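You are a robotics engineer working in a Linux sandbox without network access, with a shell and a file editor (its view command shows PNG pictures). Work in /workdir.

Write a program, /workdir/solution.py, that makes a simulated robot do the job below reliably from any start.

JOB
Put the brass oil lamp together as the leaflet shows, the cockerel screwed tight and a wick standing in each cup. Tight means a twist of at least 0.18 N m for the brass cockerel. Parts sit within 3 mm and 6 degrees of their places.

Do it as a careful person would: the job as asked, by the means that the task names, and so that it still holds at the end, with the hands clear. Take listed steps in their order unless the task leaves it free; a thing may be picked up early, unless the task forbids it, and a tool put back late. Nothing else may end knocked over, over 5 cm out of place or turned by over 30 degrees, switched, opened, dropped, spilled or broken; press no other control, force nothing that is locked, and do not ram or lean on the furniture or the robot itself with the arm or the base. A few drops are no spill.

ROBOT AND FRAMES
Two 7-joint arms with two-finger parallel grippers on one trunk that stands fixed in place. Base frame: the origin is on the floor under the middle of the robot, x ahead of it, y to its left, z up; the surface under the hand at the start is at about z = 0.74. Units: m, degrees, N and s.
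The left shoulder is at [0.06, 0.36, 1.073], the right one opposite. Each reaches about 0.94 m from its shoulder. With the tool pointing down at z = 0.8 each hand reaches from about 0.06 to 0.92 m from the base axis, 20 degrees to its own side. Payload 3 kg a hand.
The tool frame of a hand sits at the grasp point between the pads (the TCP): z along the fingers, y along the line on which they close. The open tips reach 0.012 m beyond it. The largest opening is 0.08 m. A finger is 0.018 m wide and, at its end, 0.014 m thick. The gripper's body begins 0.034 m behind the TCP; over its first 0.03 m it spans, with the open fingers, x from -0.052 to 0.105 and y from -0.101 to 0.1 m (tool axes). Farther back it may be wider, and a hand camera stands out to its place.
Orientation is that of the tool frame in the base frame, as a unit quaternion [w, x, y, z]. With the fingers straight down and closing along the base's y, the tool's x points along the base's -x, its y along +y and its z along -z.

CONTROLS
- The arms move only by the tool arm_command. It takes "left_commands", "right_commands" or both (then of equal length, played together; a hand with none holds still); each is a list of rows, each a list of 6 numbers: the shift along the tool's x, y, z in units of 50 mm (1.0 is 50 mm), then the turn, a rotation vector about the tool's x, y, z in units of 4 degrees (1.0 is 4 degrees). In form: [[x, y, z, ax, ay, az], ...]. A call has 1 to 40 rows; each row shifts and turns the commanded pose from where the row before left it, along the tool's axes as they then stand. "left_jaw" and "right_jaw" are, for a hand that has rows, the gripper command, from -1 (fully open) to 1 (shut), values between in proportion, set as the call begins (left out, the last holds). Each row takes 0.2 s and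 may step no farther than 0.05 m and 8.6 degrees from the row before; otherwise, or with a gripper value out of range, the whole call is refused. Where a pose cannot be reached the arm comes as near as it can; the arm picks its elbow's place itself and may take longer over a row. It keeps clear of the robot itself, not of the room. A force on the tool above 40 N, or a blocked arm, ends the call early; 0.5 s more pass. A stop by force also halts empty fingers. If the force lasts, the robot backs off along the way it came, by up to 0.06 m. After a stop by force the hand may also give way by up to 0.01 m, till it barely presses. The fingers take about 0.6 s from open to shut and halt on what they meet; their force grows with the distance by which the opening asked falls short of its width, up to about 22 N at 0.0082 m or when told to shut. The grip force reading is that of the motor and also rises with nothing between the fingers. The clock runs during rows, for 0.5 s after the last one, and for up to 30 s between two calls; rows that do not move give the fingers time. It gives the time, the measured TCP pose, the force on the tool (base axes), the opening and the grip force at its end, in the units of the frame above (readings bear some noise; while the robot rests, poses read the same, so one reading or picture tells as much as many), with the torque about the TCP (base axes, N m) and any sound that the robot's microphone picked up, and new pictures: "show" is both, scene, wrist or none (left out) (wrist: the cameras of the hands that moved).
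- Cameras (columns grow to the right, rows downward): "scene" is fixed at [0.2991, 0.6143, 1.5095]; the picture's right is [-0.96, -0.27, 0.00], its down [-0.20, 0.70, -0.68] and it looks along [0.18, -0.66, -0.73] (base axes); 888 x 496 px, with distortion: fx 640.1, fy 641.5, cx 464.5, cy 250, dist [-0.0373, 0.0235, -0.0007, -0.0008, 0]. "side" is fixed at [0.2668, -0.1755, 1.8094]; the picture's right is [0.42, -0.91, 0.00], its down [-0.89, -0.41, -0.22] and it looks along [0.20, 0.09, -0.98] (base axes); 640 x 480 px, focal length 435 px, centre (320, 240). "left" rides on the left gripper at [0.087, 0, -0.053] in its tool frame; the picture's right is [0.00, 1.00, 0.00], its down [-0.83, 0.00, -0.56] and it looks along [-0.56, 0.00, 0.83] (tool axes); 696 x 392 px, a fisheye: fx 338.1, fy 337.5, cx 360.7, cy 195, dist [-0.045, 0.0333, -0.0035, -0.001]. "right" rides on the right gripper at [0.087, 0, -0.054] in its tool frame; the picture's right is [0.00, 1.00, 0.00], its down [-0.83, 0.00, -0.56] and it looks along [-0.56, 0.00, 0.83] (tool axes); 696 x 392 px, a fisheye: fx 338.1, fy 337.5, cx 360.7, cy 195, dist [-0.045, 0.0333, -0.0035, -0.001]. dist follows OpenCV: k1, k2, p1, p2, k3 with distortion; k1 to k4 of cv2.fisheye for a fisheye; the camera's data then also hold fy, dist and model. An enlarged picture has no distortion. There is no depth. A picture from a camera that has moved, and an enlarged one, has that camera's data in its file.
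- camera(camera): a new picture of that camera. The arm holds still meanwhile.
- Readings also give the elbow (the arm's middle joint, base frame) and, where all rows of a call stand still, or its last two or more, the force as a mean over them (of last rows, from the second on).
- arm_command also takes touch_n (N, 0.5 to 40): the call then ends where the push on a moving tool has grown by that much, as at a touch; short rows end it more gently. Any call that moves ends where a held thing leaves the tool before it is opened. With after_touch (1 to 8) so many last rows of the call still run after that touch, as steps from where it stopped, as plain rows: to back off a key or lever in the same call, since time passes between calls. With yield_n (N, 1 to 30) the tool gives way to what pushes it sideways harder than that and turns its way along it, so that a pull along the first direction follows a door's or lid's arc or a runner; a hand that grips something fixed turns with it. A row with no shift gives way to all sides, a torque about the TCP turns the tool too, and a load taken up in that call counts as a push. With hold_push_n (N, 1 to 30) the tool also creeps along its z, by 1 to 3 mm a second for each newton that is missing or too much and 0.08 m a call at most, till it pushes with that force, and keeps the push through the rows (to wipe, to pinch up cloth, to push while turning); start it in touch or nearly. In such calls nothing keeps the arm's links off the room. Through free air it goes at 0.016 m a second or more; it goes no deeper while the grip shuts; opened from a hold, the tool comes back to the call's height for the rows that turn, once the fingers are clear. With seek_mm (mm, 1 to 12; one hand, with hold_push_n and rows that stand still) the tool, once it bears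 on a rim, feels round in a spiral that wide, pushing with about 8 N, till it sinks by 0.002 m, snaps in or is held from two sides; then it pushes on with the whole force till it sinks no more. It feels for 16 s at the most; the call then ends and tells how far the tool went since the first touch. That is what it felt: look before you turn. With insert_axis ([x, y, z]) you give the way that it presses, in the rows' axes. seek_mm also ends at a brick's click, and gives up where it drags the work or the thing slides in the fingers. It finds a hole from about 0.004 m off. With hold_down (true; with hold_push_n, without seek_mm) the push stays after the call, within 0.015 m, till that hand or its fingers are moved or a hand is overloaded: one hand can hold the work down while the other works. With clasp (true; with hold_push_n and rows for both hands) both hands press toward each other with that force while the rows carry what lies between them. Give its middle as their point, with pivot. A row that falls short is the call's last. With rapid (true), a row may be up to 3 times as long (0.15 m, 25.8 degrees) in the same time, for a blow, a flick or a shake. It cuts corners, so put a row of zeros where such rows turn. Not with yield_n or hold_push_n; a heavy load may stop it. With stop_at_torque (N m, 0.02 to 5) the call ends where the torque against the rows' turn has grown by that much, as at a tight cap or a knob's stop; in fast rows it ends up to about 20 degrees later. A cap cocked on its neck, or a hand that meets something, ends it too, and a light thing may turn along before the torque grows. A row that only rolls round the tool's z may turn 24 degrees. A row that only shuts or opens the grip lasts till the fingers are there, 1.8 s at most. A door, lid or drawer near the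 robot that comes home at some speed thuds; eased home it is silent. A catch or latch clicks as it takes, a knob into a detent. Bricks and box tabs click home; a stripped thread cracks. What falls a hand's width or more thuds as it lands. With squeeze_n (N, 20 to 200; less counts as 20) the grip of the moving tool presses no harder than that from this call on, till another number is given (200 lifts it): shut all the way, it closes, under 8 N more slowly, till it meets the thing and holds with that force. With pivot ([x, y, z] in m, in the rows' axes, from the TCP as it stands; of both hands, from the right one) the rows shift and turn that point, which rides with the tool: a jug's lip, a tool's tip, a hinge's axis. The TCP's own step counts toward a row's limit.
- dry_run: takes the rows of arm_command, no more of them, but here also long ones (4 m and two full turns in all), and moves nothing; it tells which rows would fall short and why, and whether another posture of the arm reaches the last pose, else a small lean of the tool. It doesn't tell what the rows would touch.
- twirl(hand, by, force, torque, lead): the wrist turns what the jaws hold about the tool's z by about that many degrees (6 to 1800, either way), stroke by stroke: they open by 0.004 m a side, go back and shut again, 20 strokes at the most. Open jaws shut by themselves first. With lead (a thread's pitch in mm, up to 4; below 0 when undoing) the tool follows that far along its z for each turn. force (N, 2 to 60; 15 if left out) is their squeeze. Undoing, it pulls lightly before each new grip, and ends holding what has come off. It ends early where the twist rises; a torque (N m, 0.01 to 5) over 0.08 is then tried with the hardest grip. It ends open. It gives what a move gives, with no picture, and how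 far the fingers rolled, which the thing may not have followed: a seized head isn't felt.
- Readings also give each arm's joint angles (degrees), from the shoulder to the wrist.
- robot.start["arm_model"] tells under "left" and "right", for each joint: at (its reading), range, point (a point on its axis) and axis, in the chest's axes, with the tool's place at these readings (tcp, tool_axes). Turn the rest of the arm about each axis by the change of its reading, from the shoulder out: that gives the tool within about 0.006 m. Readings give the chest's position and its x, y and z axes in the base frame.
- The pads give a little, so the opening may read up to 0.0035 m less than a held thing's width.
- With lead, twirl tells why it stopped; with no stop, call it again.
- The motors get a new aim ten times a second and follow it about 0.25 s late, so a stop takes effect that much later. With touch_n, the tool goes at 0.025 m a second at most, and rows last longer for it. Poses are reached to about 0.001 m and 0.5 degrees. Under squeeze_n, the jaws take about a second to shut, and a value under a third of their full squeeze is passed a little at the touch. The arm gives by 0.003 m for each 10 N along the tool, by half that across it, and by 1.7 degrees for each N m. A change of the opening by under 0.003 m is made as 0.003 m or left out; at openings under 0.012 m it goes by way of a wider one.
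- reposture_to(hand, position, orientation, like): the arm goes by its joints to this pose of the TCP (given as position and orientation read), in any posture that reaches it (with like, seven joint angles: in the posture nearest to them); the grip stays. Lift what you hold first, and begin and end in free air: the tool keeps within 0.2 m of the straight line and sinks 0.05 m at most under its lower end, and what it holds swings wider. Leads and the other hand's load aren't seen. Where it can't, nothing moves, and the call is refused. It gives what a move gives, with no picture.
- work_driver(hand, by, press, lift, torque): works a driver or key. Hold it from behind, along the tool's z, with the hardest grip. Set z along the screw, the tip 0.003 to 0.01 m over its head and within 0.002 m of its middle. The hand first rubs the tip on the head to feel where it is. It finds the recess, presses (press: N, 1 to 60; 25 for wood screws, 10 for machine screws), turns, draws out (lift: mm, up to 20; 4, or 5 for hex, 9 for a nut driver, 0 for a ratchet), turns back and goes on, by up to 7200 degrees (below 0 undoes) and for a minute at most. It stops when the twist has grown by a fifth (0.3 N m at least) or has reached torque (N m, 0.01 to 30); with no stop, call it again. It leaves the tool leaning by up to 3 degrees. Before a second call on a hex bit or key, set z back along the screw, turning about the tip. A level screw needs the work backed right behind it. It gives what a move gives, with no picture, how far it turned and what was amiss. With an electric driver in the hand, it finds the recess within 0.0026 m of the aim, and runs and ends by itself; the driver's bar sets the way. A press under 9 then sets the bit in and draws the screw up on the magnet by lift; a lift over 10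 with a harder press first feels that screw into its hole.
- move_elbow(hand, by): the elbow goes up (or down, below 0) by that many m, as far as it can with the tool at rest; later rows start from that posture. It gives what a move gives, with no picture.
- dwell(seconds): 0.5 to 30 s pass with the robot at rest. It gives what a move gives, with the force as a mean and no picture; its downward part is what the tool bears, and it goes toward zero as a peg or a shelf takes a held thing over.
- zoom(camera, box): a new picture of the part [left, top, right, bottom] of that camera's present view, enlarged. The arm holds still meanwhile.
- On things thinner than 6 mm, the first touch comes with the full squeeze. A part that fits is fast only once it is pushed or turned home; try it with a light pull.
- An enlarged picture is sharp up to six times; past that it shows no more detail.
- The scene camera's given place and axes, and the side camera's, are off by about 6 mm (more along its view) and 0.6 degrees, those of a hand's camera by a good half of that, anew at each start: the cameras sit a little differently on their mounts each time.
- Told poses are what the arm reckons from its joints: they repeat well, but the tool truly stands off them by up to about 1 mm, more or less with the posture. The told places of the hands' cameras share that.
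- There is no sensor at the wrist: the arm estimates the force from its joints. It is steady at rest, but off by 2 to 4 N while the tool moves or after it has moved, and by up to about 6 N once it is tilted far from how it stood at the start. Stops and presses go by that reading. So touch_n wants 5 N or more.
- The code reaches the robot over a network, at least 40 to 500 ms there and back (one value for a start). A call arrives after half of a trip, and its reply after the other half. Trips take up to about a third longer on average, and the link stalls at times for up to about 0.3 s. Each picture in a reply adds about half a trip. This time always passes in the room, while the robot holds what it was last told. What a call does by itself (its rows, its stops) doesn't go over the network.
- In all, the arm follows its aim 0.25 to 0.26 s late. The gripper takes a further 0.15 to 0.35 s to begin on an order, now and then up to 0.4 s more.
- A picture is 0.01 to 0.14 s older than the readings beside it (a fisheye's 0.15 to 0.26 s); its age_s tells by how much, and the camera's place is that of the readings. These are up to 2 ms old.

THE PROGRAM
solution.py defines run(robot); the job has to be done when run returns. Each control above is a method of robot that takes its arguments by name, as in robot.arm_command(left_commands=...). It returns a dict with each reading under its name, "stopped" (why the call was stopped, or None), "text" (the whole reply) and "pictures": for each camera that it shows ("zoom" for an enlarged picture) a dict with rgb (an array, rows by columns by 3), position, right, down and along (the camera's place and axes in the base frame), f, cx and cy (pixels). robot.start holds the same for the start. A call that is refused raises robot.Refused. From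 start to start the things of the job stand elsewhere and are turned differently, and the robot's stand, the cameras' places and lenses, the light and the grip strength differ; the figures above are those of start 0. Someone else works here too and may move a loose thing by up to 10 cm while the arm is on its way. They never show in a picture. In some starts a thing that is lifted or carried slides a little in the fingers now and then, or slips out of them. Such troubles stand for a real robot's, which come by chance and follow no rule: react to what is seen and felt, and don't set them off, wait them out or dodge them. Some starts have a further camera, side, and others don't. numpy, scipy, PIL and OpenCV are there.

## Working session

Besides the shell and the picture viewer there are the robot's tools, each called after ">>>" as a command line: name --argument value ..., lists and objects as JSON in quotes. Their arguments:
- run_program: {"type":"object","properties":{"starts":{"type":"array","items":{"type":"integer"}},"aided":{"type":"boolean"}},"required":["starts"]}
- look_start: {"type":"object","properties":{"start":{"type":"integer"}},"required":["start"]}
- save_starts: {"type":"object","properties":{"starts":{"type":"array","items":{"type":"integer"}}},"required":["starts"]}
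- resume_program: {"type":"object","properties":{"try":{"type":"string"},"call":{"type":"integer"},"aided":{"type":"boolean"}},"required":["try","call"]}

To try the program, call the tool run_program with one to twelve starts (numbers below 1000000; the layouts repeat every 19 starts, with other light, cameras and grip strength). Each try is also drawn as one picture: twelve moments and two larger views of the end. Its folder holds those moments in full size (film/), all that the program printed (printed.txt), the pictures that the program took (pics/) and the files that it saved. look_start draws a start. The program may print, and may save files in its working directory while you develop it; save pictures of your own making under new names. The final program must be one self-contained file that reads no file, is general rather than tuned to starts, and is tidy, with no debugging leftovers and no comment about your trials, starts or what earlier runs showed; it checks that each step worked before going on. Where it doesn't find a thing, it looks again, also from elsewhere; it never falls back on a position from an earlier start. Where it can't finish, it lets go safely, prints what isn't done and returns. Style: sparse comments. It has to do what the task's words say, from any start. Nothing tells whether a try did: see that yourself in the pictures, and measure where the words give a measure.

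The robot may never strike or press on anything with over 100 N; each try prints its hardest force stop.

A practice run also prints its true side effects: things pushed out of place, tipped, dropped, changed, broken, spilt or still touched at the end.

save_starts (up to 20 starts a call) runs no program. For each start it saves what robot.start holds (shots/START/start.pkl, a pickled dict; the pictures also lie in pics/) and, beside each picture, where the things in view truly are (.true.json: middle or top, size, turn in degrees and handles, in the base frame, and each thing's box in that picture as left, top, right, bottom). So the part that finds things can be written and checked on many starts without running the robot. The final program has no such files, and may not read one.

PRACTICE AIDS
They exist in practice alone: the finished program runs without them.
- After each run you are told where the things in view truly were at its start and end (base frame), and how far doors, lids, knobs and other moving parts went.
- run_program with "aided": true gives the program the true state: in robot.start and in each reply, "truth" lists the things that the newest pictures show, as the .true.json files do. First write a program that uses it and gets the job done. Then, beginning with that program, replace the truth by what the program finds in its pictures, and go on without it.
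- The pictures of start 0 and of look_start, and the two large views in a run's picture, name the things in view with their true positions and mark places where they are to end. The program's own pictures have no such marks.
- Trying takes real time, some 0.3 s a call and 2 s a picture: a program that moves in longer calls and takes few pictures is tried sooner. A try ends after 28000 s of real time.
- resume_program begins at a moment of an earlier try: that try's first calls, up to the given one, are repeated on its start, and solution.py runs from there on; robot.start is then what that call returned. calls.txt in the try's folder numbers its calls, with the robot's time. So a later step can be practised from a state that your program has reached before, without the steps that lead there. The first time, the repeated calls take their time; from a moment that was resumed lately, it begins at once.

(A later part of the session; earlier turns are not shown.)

```bash
cd /workdir; wc -l src/*.py
```

```text
   72 src/a_geom.py
  163 src/b_shapes.py
  149 src/c_vision.py
  215 src/d_survey.py
   87 src/e_hand.py
  159 src/f_arms.py
  227 src/g_plan.py
  242 src/h_bench.py
  245 src/i_handling.py
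  266 src/j_job.py
 1825 total
```

```bash
cd /workdir; cat src/h_bench.py; cat src/d_survey.py
```

```text
# ---------------------------------------------------------------- what stands where

# Left hand's x, y, yaw and tilt; the right hand mirrors it.
SURVEY = [(0.42, 0.45, -45, 10), (0.38, 0.19, 0, 15), (0.60, 0.19, 0, 15), (0.70, 0.45, -80, 10)]
SEEN, CLEARLY_SEEN, PLAINLY_SEEN = 0.38, 0.45, 0.6
ALLOWED_OFF = {"wick": 0.002, "cockerel": 0.008}
AS_IT_IS = range(0, 1, 8)


def standing(view, shape, pose, reach, screens=(), headings=None):
    """Fits an upright shape within `reach` of the pose, turned by about one of the headings (a range)."""
    step, turn = max(0.001, reach / 8), headings.step / 2 if headings else 0
    search = [span(reach, step)] * 2 + [span(1, 0.5) if turn else [0]]
    fits = [locate(view, shape, lambda x: shifted(pose, (*x[:2], 0)) @ frame(z=heading + turn * x[2]),
                   (reach, reach, 1), search, screens, 800 * step) for heading in headings or [0]]
    return max(fits, key=lambda fit: fit[1])


def spread_over(poses, count):
    return [poses[i] for i in np.unique(np.linspace(0, len(poses) - 1, count).round().astype(int))] if poses else []


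class Bench:
    def __init__(self, arms):
        self.arms, self.lamp, self.loose = arms, Lamp(frame()), []
        self.planner = Planner()
        self.calibrated, self.doubted, self.surveys = set(), [], 0

    def survey(self):
        """Wide pictures of the table, from somewhat other places each time."""
        arms, shots = self.arms, []
        dx, dy, turn = np.array([0.04, 0.03, 20]) * np.sin(np.array([2.4, 0.9, 4.1]) * self.surveys)
        self.surveys += 1
        for x, y, yaw, tilt in SURVEY:
            arms.go_both({hand: tool_at((x + dx, side * (y + abs(dy)), 1.1), side * (yaw + turn), tilt)
                          for hand, side in SIDE.items()})
            shots += [(arms.look(hand), arms.in_the_way(hand)) for hand in HANDS]
        return shots

    def take_stock(self):
        overviews = []
        for _ in range(2):
            shots = self.survey()
            fresh = [Overview(view) for view, _ in shots]
            self.find_lamp(fresh)
            for overview, (_, own) in zip(fresh, shots):
                overview.ignore(own)
                overview.ignore(self.lamp.shape())
            overviews += fresh
            if self.find_loose(overviews):
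                break
        for overview, part in itertools.product(overviews, self.loose):
            overview.ignore(part.shape)
        self.planner.room = Surroundings(overviews, self.loose + [self.lamp.part(p) for p in self.lamp.fitted])

    def find_lamp(self, overviews):
        bases = agreed(overviews, "foot")
        if not bases:
            raise Setback("the foot is not in sight")
        self.lamp.pose[:3, 3] = max(bases, key=lambda base: base.strength).pose[:3, 3]
        if len(self.calibrated) == len(HANDS):
            self.sight_lamp()
        for hand in HANDS:
            if hand not in self.calibrated:
                self.calibrate(hand)

    def wanted(self):
        """How many of each kind should lie about."""
        used = [PLACES[place][0] for place in self.lamp.fitted]
        return {kind: count - used.count(kind) for kind, count in COUNT.items() if count > used.count(kind)}

    def find_loose(self, overviews):
        """True if all parts are found. What does not plainly stand may be on the lamp after all, or have fallen."""
        found = []

        def seek(kinds, rests):
            fresh = [part for kind in kinds for rest in rests(kind) for part in agreed(overviews, kind, rest)]
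            for part, other in itertools.product(fresh, self.doubted):
                part.strength -= 0.06 * (part.kind == other.kind and apart(part.pose, other.pose) < 0.012)
            found.extend(part for part in fresh if part.strength > 0.62)
            self.loose = strongest(found, overlap, self.wanted())

        seek(self.wanted(), lambda kind: [UPRIGHT])
        self.recount()
        seek(self.in_doubt(), FALLEN.get)
        return len(self.loose) == sum(self.wanted().values())

    def in_doubt(self):
        sure = [part.kind for part in self.loose if part.strength > (0.7 if part.kind == "cockerel" else 0.78)]
        return [kind for kind, count in self.wanted().items() if sure.count(kind) < count]

    def recount(self):
        """Looks at the open places from two sides while parts for them are missing."""
        lamp, looks = self.lamp, self.tour(self.lamp.pose[:3, 3] + 0.12 * UP, (20, 10, -10))
        for _ in range(2):
            places = [place for place in lamp.open_places() if PLACES[place][0] in self.in_doubt()]
            if places and (hand := next(looks, None)):
                for place in places:
                    self.judge(place, self.examine(hand, place))

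    def calibrate(self, hand):
        """Finds how the hand's camera sits on its mount, from the foot seen from all round."""
        arms, foot = self.arms, self.lamp.part(FOOT)
        shape, views, offsets = SHAPES["foot"], [], []
        for pose in spread_over(arms.viewpoints(hand, foot.pose[:3, 3] + 0.09 * UP, (10, -10, 25, 40)), 4):
            arms.travel(hand, pose)
            view = arms.zoom(hand, foot.shape, 0.02)
            seen, score = locate(view, shape, lambda x: shifted(foot.pose, x), (0.02, 0.02, 0.01),
                                 [span(0.018, 0.002)] * 2 + [span(0.006, 0.003)], blur_mm=1.5)
            if score > CLEARLY_SEEN:
                views.append(view)
                offsets.append((seen - foot.pose)[:3, 3])
        if len(views) < 3:
            raise Setback("the foot is not where it was seen")
        rows = np.vstack([np.c_[np.eye(3)[:, :2], -view.told[:3, :3]] for view in views])
        first = np.linalg.solve(rows.T @ rows + np.diag([0, 0, 0.01, 0.01, 0.01]), rows.T @ np.concatenate(offsets))
        misses = np.concatenate(offsets) - rows @ first

        def placing(told, index):
            """x holds the foot's shift, the mount, and how far the arm stood off its told pose at each view."""
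            return lambda x: inv(told @ twist(x[2:8])) @ shifted(foot.pose, (*x[:2], 0) + x[8 + 3 * index:][:3])

        x, _ = refine([Match(view, shape, placing(view.told, index)) for index, view in enumerate(views)],
                      [*first, 0, 0, 0, *misses], [0.02] * 2 + [0.005] * 3 + [0.008] * 3 + [0.0006] * len(misses),
                      (1.5, 1, 1, 0.7, 0.5, 0.4, 0.4, 0.4, 0.4))
        if np.abs(x[8:]).max() > 0.003:
            raise Setback("the foot has moved")
        self.lamp.pose[:2, 3] += x[:2]
        arms.mount[hand][:] = x[2:8]
        self.calibrated.add(hand)

    def tour(self, point, tilts):
        """Brings one hand after another to places from which it sees the point."""
        for hand in sorted(HANDS, key=lambda h: norm(point - SHOULDER[h])):
            poses = spread_over(self.arms.viewpoints(hand, point, tilts), 5)
            for pose in sorted(poses, key=lambda p: mismatch(p, self.arms.tool(hand))[1])[:3]:
                self.arms.travel(hand, pose)
                yield hand

    def fit_lamp(self, hand, reach, headings):
        lamp = self.lamp
        view = self.arms.zoom(hand, lamp.shape(), reach)
        pose, score = standing(view, placed(lamp.shape(), inv(lamp.pose)), lamp.pose, reach, self.arms.in_the_way(hand),
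                               headings if CROWN in lamp.fitted else None)
        if score > SEEN:
            lamp.pose = pose
        return score > SEEN

    def sight_lamp(self):
        for hand in self.tour(self.lamp.pose[:3, 3] + 0.1 * UP, (10, -10, 25)):
            if self.fit_lamp(hand, 0.016, range(-36, 36, 12)):
                return
        raise Setback("the lamp is not where it was seen")

    def around(self, hand, part):
        """What may hide some of a loose part from the hand's camera."""
        others = [piece for other in self.loose if other is not part for piece in other.shape]
        return others + self.arms.in_the_way(hand) + (self.lamp.shape() if part.kind != "foot" else [])

    def sight_loose(self, hand, part):
        """The part as a close look shows it; where it does not plainly stand, it may lie in any way."""
        view, screens = self.arms.zoom(hand, part.shape, 0.014), self.around(hand, part)
        best = None
        for rest in [part.rest] + [rest for rest in (UPRIGHT, *FALLEN[part.kind]) if not np.allclose(rest, part.rest)]:
            model = Part(part.kind, frame(), rest)
            model.pose, model.strength = standing(view, model.shape, part.pose, 0.012, screens, model.headings)
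            if best is None or model.strength > max(best.strength + 0.1, 0.55):
                best = model
            if best.strength > 0.65 and not best.fallen:
                break
        if best.strength < SEEN:
            self.doubted.append(part)
            raise Setback(f"the {part.kind} is not where it was seen")
        return best

    def still_there(self, hand, part):
        view = self.arms.zoom(hand, part.shape, 0.005)
        _, score = locate(view, placed(SHAPES[part.kind], part.rest), lambda x: shifted(part.pose, x), [0.002] * 3,
                          [span(0.002, 0.001)] * 3, self.around(hand, part))
        return score > SEEN

    def seat(self, hand, goal):
        """Where the origin of a part belongs at the station, by a close look at what is to bear it."""
        lamp = self.lamp
        if goal.part.kind in STACK:
            found = self.fit_lamp(hand, 0.005, AS_IT_IS)
        else:
            found = self.fit_bearer(hand, self.zoom_place(hand, goal.place), goal.place)
        if not found:
            raise Setback(f"the place for the {goal.part.kind} is not as it was seen")
        return np.array([*lamp.part(goal.place).pose[:2, 3], goal.part.pose[2, 3]])

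    def zoom_place(self, hand, place):
        part = self.lamp.part(place)
        cup = self.lamp.part(bearer(place)).shape if part.kind == "wick" else []
        return self.arms.zoom(hand, part.shape + cup, 0.007)

    def fit_bearer(self, hand, view, place):
        """Shifts the lamp's pose so that the ring or cup under the place lies as the picture shows it."""
        lamp, under = self.lamp, self.lamp.part(bearer(place))
        screens = lamp.shape(but=bearer(place)) + self.arms.in_the_way(hand)
        pose, score = standing(view, SHAPES[under.kind], under.pose, 0.006, screens)
        if score > CLEARLY_SEEN:
            lamp.pose = shifted(lamp.pose, (pose - under.pose)[:3, 3])
        return score > CLEARLY_SEEN

    def examine(self, hand, place):
        """The part at its place as the hand's camera shows it, or None."""
        view, kind = self.zoom_place(hand, place), PLACES[place][0]
        if kind == "wick" and not self.fit_bearer(hand, view, place):
            return None
        screens = self.lamp.shape(but=place) + self.arms.in_the_way(hand)
        headings = {CROWN: range(-36, 36, 12), COCKEREL: range(0, 360, 20)}.get(place)
        reach = 0.012 if kind == "wick" else 0.008
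        pose, score = standing(view, SHAPES[kind], self.lamp.part(place).pose, reach, screens, headings)
        return Part(kind, pose) if score > (SEEN if kind in STACK else PLAINLY_SEEN) else None

    def judge(self, place, seen):
        """Books the place as filled or not. A wick off the middle of its cup fills it, but is to be set right."""
        lamp = self.lamp
        lamp.fitted.discard(place)
        lamp.off_centre.discard(place)
        if seen is None:
            return False
        if apart(seen.pose, lamp.part(place).pose) > ALLOWED_OFF.get(seen.kind, 0.004):
            if seen.kind != "wick":
                return False
            lamp.off_centre.add(place)
        lamp.fitted.add(place)
        if place == CROWN:
            lamp.pose = shifted(seen.pose, -STACK["crown"] * UP)
        if place == COCKEREL:
            lamp.beak = bearing((inv(lamp.pose) @ seen.pose)[:, 0])
        return True

    def confirm(self, hand, place):
        """Checks a place, from elsewhere too if need be."""
        looks = itertools.chain([hand], self.tour(self.lamp.part(place).pose[:3, 3] + 0.02 * UP, (25, 10, -10)))
        if not self.judge(place, next(filter(None, (self.examine(hand, place) for hand in looks)), None)):
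            raise Setback(f"the {PLACES[place][0]} is not in its place")


# ---------------------------------------------------------------- survey

COUNT = {"foot": 1, "bulbous stem": 1, "crown": 1, "ribbed stem": 1, "cockerel": 1, "cup": 5, "wick": 5}
RADIUS = {"foot": 0.066, "bulbous stem": 0.022, "crown": 0.082, "ribbed stem": 0.0135, "cockerel": 0.024,
          "cup": 0.022, "wick": 0.009}
HEIGHT = {"foot": 0.182, "bulbous stem": 0.056, "crown": 0.022, "ribbed stem": 0.042, "cockerel": 0.068,
          "cup": 0.022, "wick": 0.034}
SYMMETRY = {"crown": 72, "cockerel": 180}
UPRIGHT = frame()


def corners_of(shape):
    return np.vstack([carry(pose, facet) for piece, pose in shape for facet in piece.facets])


def settled(kind, turned):
    """The part, turned like that, standing on the plane z = 0 with its middle over the origin."""
    lowest = corners_of(placed(SHAPES[kind], turned))[:, 2].min()
    return shifted(turned, (*(-turned[:2, 2] * HEIGHT[kind] / 2), -lowest))


# The ways in which a part can lie after a fall, its top tipped toward x.
FALLEN = {kind: [settled(kind, frame(y=tip, z=spin)) for tip, spin in ways] for kind, ways in {
    "bulbous stem": [(105, 0), (72, 0), (180, 0)], "crown": [(180, 0)], "ribbed stem": [(90, 0)],
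    "cockerel": [(102, 90), (102, -90)], "cup": [(180, 0), (44, 0)], "wick": [(90, 0), (108, 0)]}.items()}


@dataclass(eq=False)
class Part:
    kind: str
    pose: np.ndarray
    rest: np.ndarray = field(default_factory=frame)
    strength: float = 0.0

    @property
    def shape(self):
        return placed(SHAPES[self.kind], self.pose @ self.rest)

    @property
    def fallen(self):
        return lean(self.rest) > 1

    @property
    def lying(self):
        return 1 < lean(self.rest) < 179

    @property
    def radius(self):
        return max(RADIUS[self.kind], HEIGHT[self.kind] / 2 * self.lying)

    @property
    def headings(self):
        """The turns that it takes to tell the part's own."""
        if self.lying or self.kind == "cockerel":
            return range(0, 360, 20)
        return range(0, 72, 6) if self.kind == "crown" else None


def disc(radius):
    return cv2.getStructuringElement(cv2.MORPH_ELLIPSE, (2 * radius + 1,) * 2)


def silhouette(view, shape, border=6):
    """The shape's mask in the picture and the pixel at which that mask begins."""
    sizes = np.cumsum([len(facet) for piece, _ in shape for facet in piece.facets])
    pixels = np.clip(view.pixels(corners_of(shape)), -300, 1000)
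    origin = np.floor(pixels.min(0)).astype(int) - border
    mask = np.zeros((pixels.max(0) - origin + border + 1).astype(int)[::-1], np.uint8)
    for facet in np.split(np.round((pixels - origin) * 8).astype(np.int32), sizes[:-1]):
        cv2.fillConvexPoly(mask, cv2.convexHull(facet), 1, shift=3)
    return mask, origin


def window(image, origin, size):
    shift = np.float32([[1, 0, -origin[0]], [0, 1, -origin[1]]])
    return cv2.warpAffine(image, shift, (int(size[0]), int(size[1])), flags=cv2.INTER_NEAREST)


def painted(view, shape):
    mask, origin = silhouette(view, shape)
    return window(mask, -origin, view.rgb.shape[1::-1])


class Overview:
    """A wide picture sorted into table wood, brass and white; `blind` is where known things stand in the way."""

    def __init__(self, view):
        self.view = view
        logs = np.log(cv2.GaussianBlur(view.rgb.astype(np.float32), (0, 0), 0.7) + 6)
        tones = np.dstack([logs[..., 1] - logs[..., 2], logs[..., 0] - logs[..., 1], logs[..., 1]])
        brown = (tones[..., 0] > 0.05) & (tones[..., 0] < 0.45) & (tones[..., 1] > 0.2) & (tones[..., 1] < 0.6)
        yellow, red, bright = np.moveaxis(tones - np.median(tones[brown] if brown.any() else tones[0], 0), 2, 0)
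        brass = ((yellow > 0.4) & (red > -0.45)) | ((yellow > -0.02) & (view.rgb[..., 0] > 240) & (red < 0))
        brass = cv2.morphologyEx(np.uint8(brass), cv2.MORPH_CLOSE, disc(1))
        self.brass = np.uint8(ndimage.binary_fill_holes(brass))
        self.white = np.uint8((bright > 0.42) & (red < -0.13) & (yellow < 0.05)) & ~self.brass
        yellow, red = (cv2.GaussianBlur(tone, (0, 0), 1.2) for tone in (yellow, red))
        self.wood = np.uint8((np.abs(yellow) < 0.3) & (red > -0.16) & (red < 0.3) & (bright < 0.6))
        self.blind = np.uint8(view.rgb.max(2) < 8)

    def ignore(self, shape):
        self.blind |= cv2.dilate(painted(self.view, shape), disc(4))
        for mask in (self.brass, self.white, self.wood):
            mask &= ~self.blind

    def bare_table(self):
        _, labels, boxes, _ = cv2.connectedComponentsWithStats(cv2.erode(self.wood, disc(3)), connectivity=4)
        return cv2.dilate(np.uint8((boxes[labels, 4] > 4000) & (labels > 0)), disc(2))

    def sees(self, point):
        pixel = self.view.pixels(point)
        return bool(self.view.shows(pixel, 15)) and not self.blind[int(pixel[1]), int(pixel[0])]

    def sightings(self, model):
        """Where the outline of a part that rests like the model matches a patch of its colour."""
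        mask = self.white if model.kind == "wick" else self.brass
        shape = model.shape[:1] if model.kind == "foot" else model.shape
        _, _, boxes, middles = cv2.connectedComponentsWithStats(mask)
        found = []
        for box, middle in zip(boxes[1:], middles[1:]):
            spot = self.view.on_level(middle, TABLE + 0.015)[0]
            if box[4] < 25 or not 0.2 < spot[0] < 1.05 or abs(spot[1]) > 0.6:
                continue
            for heading in model.headings or [0]:
                pose = frame((*spot[:2], TABLE), z=heading)
                inside, origin = silhouette(self.view, placed(shape, pose))
                if not 0.3 < box[4] / inside.sum() < (30 if model.fallen else 8):
                    break
                around = cv2.dilate(inside, disc(4)) - cv2.dilate(inside, disc(1))
                corner, size = box[:2] - 14, np.maximum(box[2:4] + 28, np.array(inside.shape[::-1]) + 14)
                filled, spilt, wood = (
                    cv2.matchTemplate(np.float32(window(image, corner, size)), np.float32(stencil / stencil.sum()),
                                      cv2.TM_CCORR) for image, stencil in ((mask, inside), (mask, around),
                                                                           (self.wood, around)))
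                score = filled - spilt - np.maximum(0.5 - wood, 0) * 1.5
                for peak in np.argwhere((score == cv2.dilate(score, disc(5))) & (score > 0.4))[:8]:
                    at = self.view.on_level(self.view.pixels(spot) + corner + peak[::-1] - origin, spot[2])[0]
                    found.append(Part(model.kind, shifted(pose, at - spot), model.rest, float(score[tuple(peak)])))
        return strongest(found, lambda a, b: apart(a.pose, b.pose) < 0.015)


def strongest(parts, clash, counts=None):
    kept = []
    for part in sorted(parts, key=lambda p: -p.strength):
        enough = counts is not None and sum(other.kind == part.kind for other in kept) >= counts.get(part.kind, 0)
        if not enough and not any(clash(part, other) for other in kept):
            kept.append(part)
    return kept


def agreed(overviews, kind, rest=UPRIGHT):
    """Sightings merged over the pictures, and weighed by how many of those that could show them do."""
    seen = [overview.sightings(Part(kind, frame(), rest)) for overview in overviews]
    found = []
    for part in itertools.chain(*seen):
        alike = [next((p for p in sightings if apart(p.pose, part.pose) < 0.016), None) for sightings in seen]
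        missed = sum(p is None and o.sees(part.pose[:3, 3] + 0.015 * UP) for p, o in zip(alike, overviews))
        alike = [p for p in alike if p]
        scores = np.array([p.strength for p in alike])
        pose = alike[np.argmax(scores)].pose.copy()
        pose[:3, 3] = np.average([p.pose[:3, 3] for p in alike], 0, (scores - 0.35) ** 3)
        found.append(Part(kind, pose, rest, np.sort([0.4, 0.4, *scores])[-3:].mean() - 0.015 * missed))
    return found


def overlap(a, b):
    return apart(a.pose, b.pose) < 0.8 * (RADIUS[a.kind] + RADIUS[b.kind])


class Surroundings:
    """The table top, and what else stands there: whatever no picture shows to be empty space over bare table."""
    CELL, CORNER, SIZE = 0.005, np.array([0.1, -0.75, TABLE]), (210, 300)
    LEVELS = np.r_[0:0.15:0.01, 0.15:0.28:0.02]

    def __init__(self, overviews, parts):
        ground = np.insert(np.moveaxis(np.indices(self.SIZE), 0, 2), 2, 0, axis=2) * self.CELL + self.CORNER
        cells = ground + self.LEVELS[:, None, None, None] * UP
        bare, other = [], []
        for overview in overviews:
            pixels, table = overview.view.pixels(cells), overview.bare_table()
            bare.append(sample(table, pixels) > 0)
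            other.append(sample(1 - (table | cv2.dilate(overview.brass, disc(3)) | overview.blind), pixels) > 0)
        empty = np.any(bare, 0)
        own = np.any([norm(ground - p.pose[:3, 3], axis=2) < p.radius + 0.012 for p in parts], 0)
        self.table = own | (np.sum(bare, 0)[0] >= np.maximum(np.sum(other, 0)[0], 1))
        front = np.percentile(self.table.argmax(0)[self.table.any(0)], 60)
        beyond = (np.arange(self.SIZE[0]) > front + 4)[:, None]
        solid = ~own & np.any(other, 0)[0] & np.logical_and.accumulate(~empty)
        hiding = 0
        for overview, seen in zip(overviews, other):
            eye = overview.view.pose[:3, 3]
            behind = eye + (cells - eye) * ((TABLE - eye[2]) / np.minimum(cells[..., 2:] - eye[2], -0.01))
            hiding = hiding + (seen & (sample(np.uint8(self.table), self.cell_of(behind)[..., 1::-1]) > 0))
        raised = (hiding >= 2) & (np.sum(other, 0) >= 3) & ~empty & (self.LEVELS < 0.15)[:, None, None]
        solid, raised = (ndimage.binary_opening(v & beyond, np.ones((1, 3, 3))) for v in (solid, raised))
        solid |= ndimage.binary_dilation(raised, disc(2)[None]) & ~own
        self.heights = ndimage.grey_closing((solid * (self.LEVELS + 0.005)[:, None, None]).max(0), 5)
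        # The tall things are leaflets, whose sheets lean back from their front edges.
        tall = self.heights > 0.19
        depth = ndimage.maximum_filter1d(np.cumsum(tall, 0), 15, axis=1) * self.CELL
        self.heights = np.where(tall, np.minimum(self.heights, 0.015 + depth / np.tan(np.radians(19))), self.heights)
        filled = self.heights[::2, ::2, None] > np.arange(0, 0.28, 2 * self.CELL)
        skin = filled & ~ndimage.binary_erosion(filled, np.ones((3, 3, 3)), border_value=1)
        self.points = np.argwhere(skin) * 2 * self.CELL + self.CORNER + self.CELL * UP

    def cell_of(self, points):
        return (points - self.CORNER) / self.CELL

    def on_table(self, point, radius):
        row, col = np.round(self.cell_of(point)[:2]).astype(int)
        half = int(radius / self.CELL) + 1
        patch = window(np.uint8(self.table), (col - half, row - half), (2 * half + 1,) * 2)
        return patch[disc(half) > 0].mean() > 0.97
```

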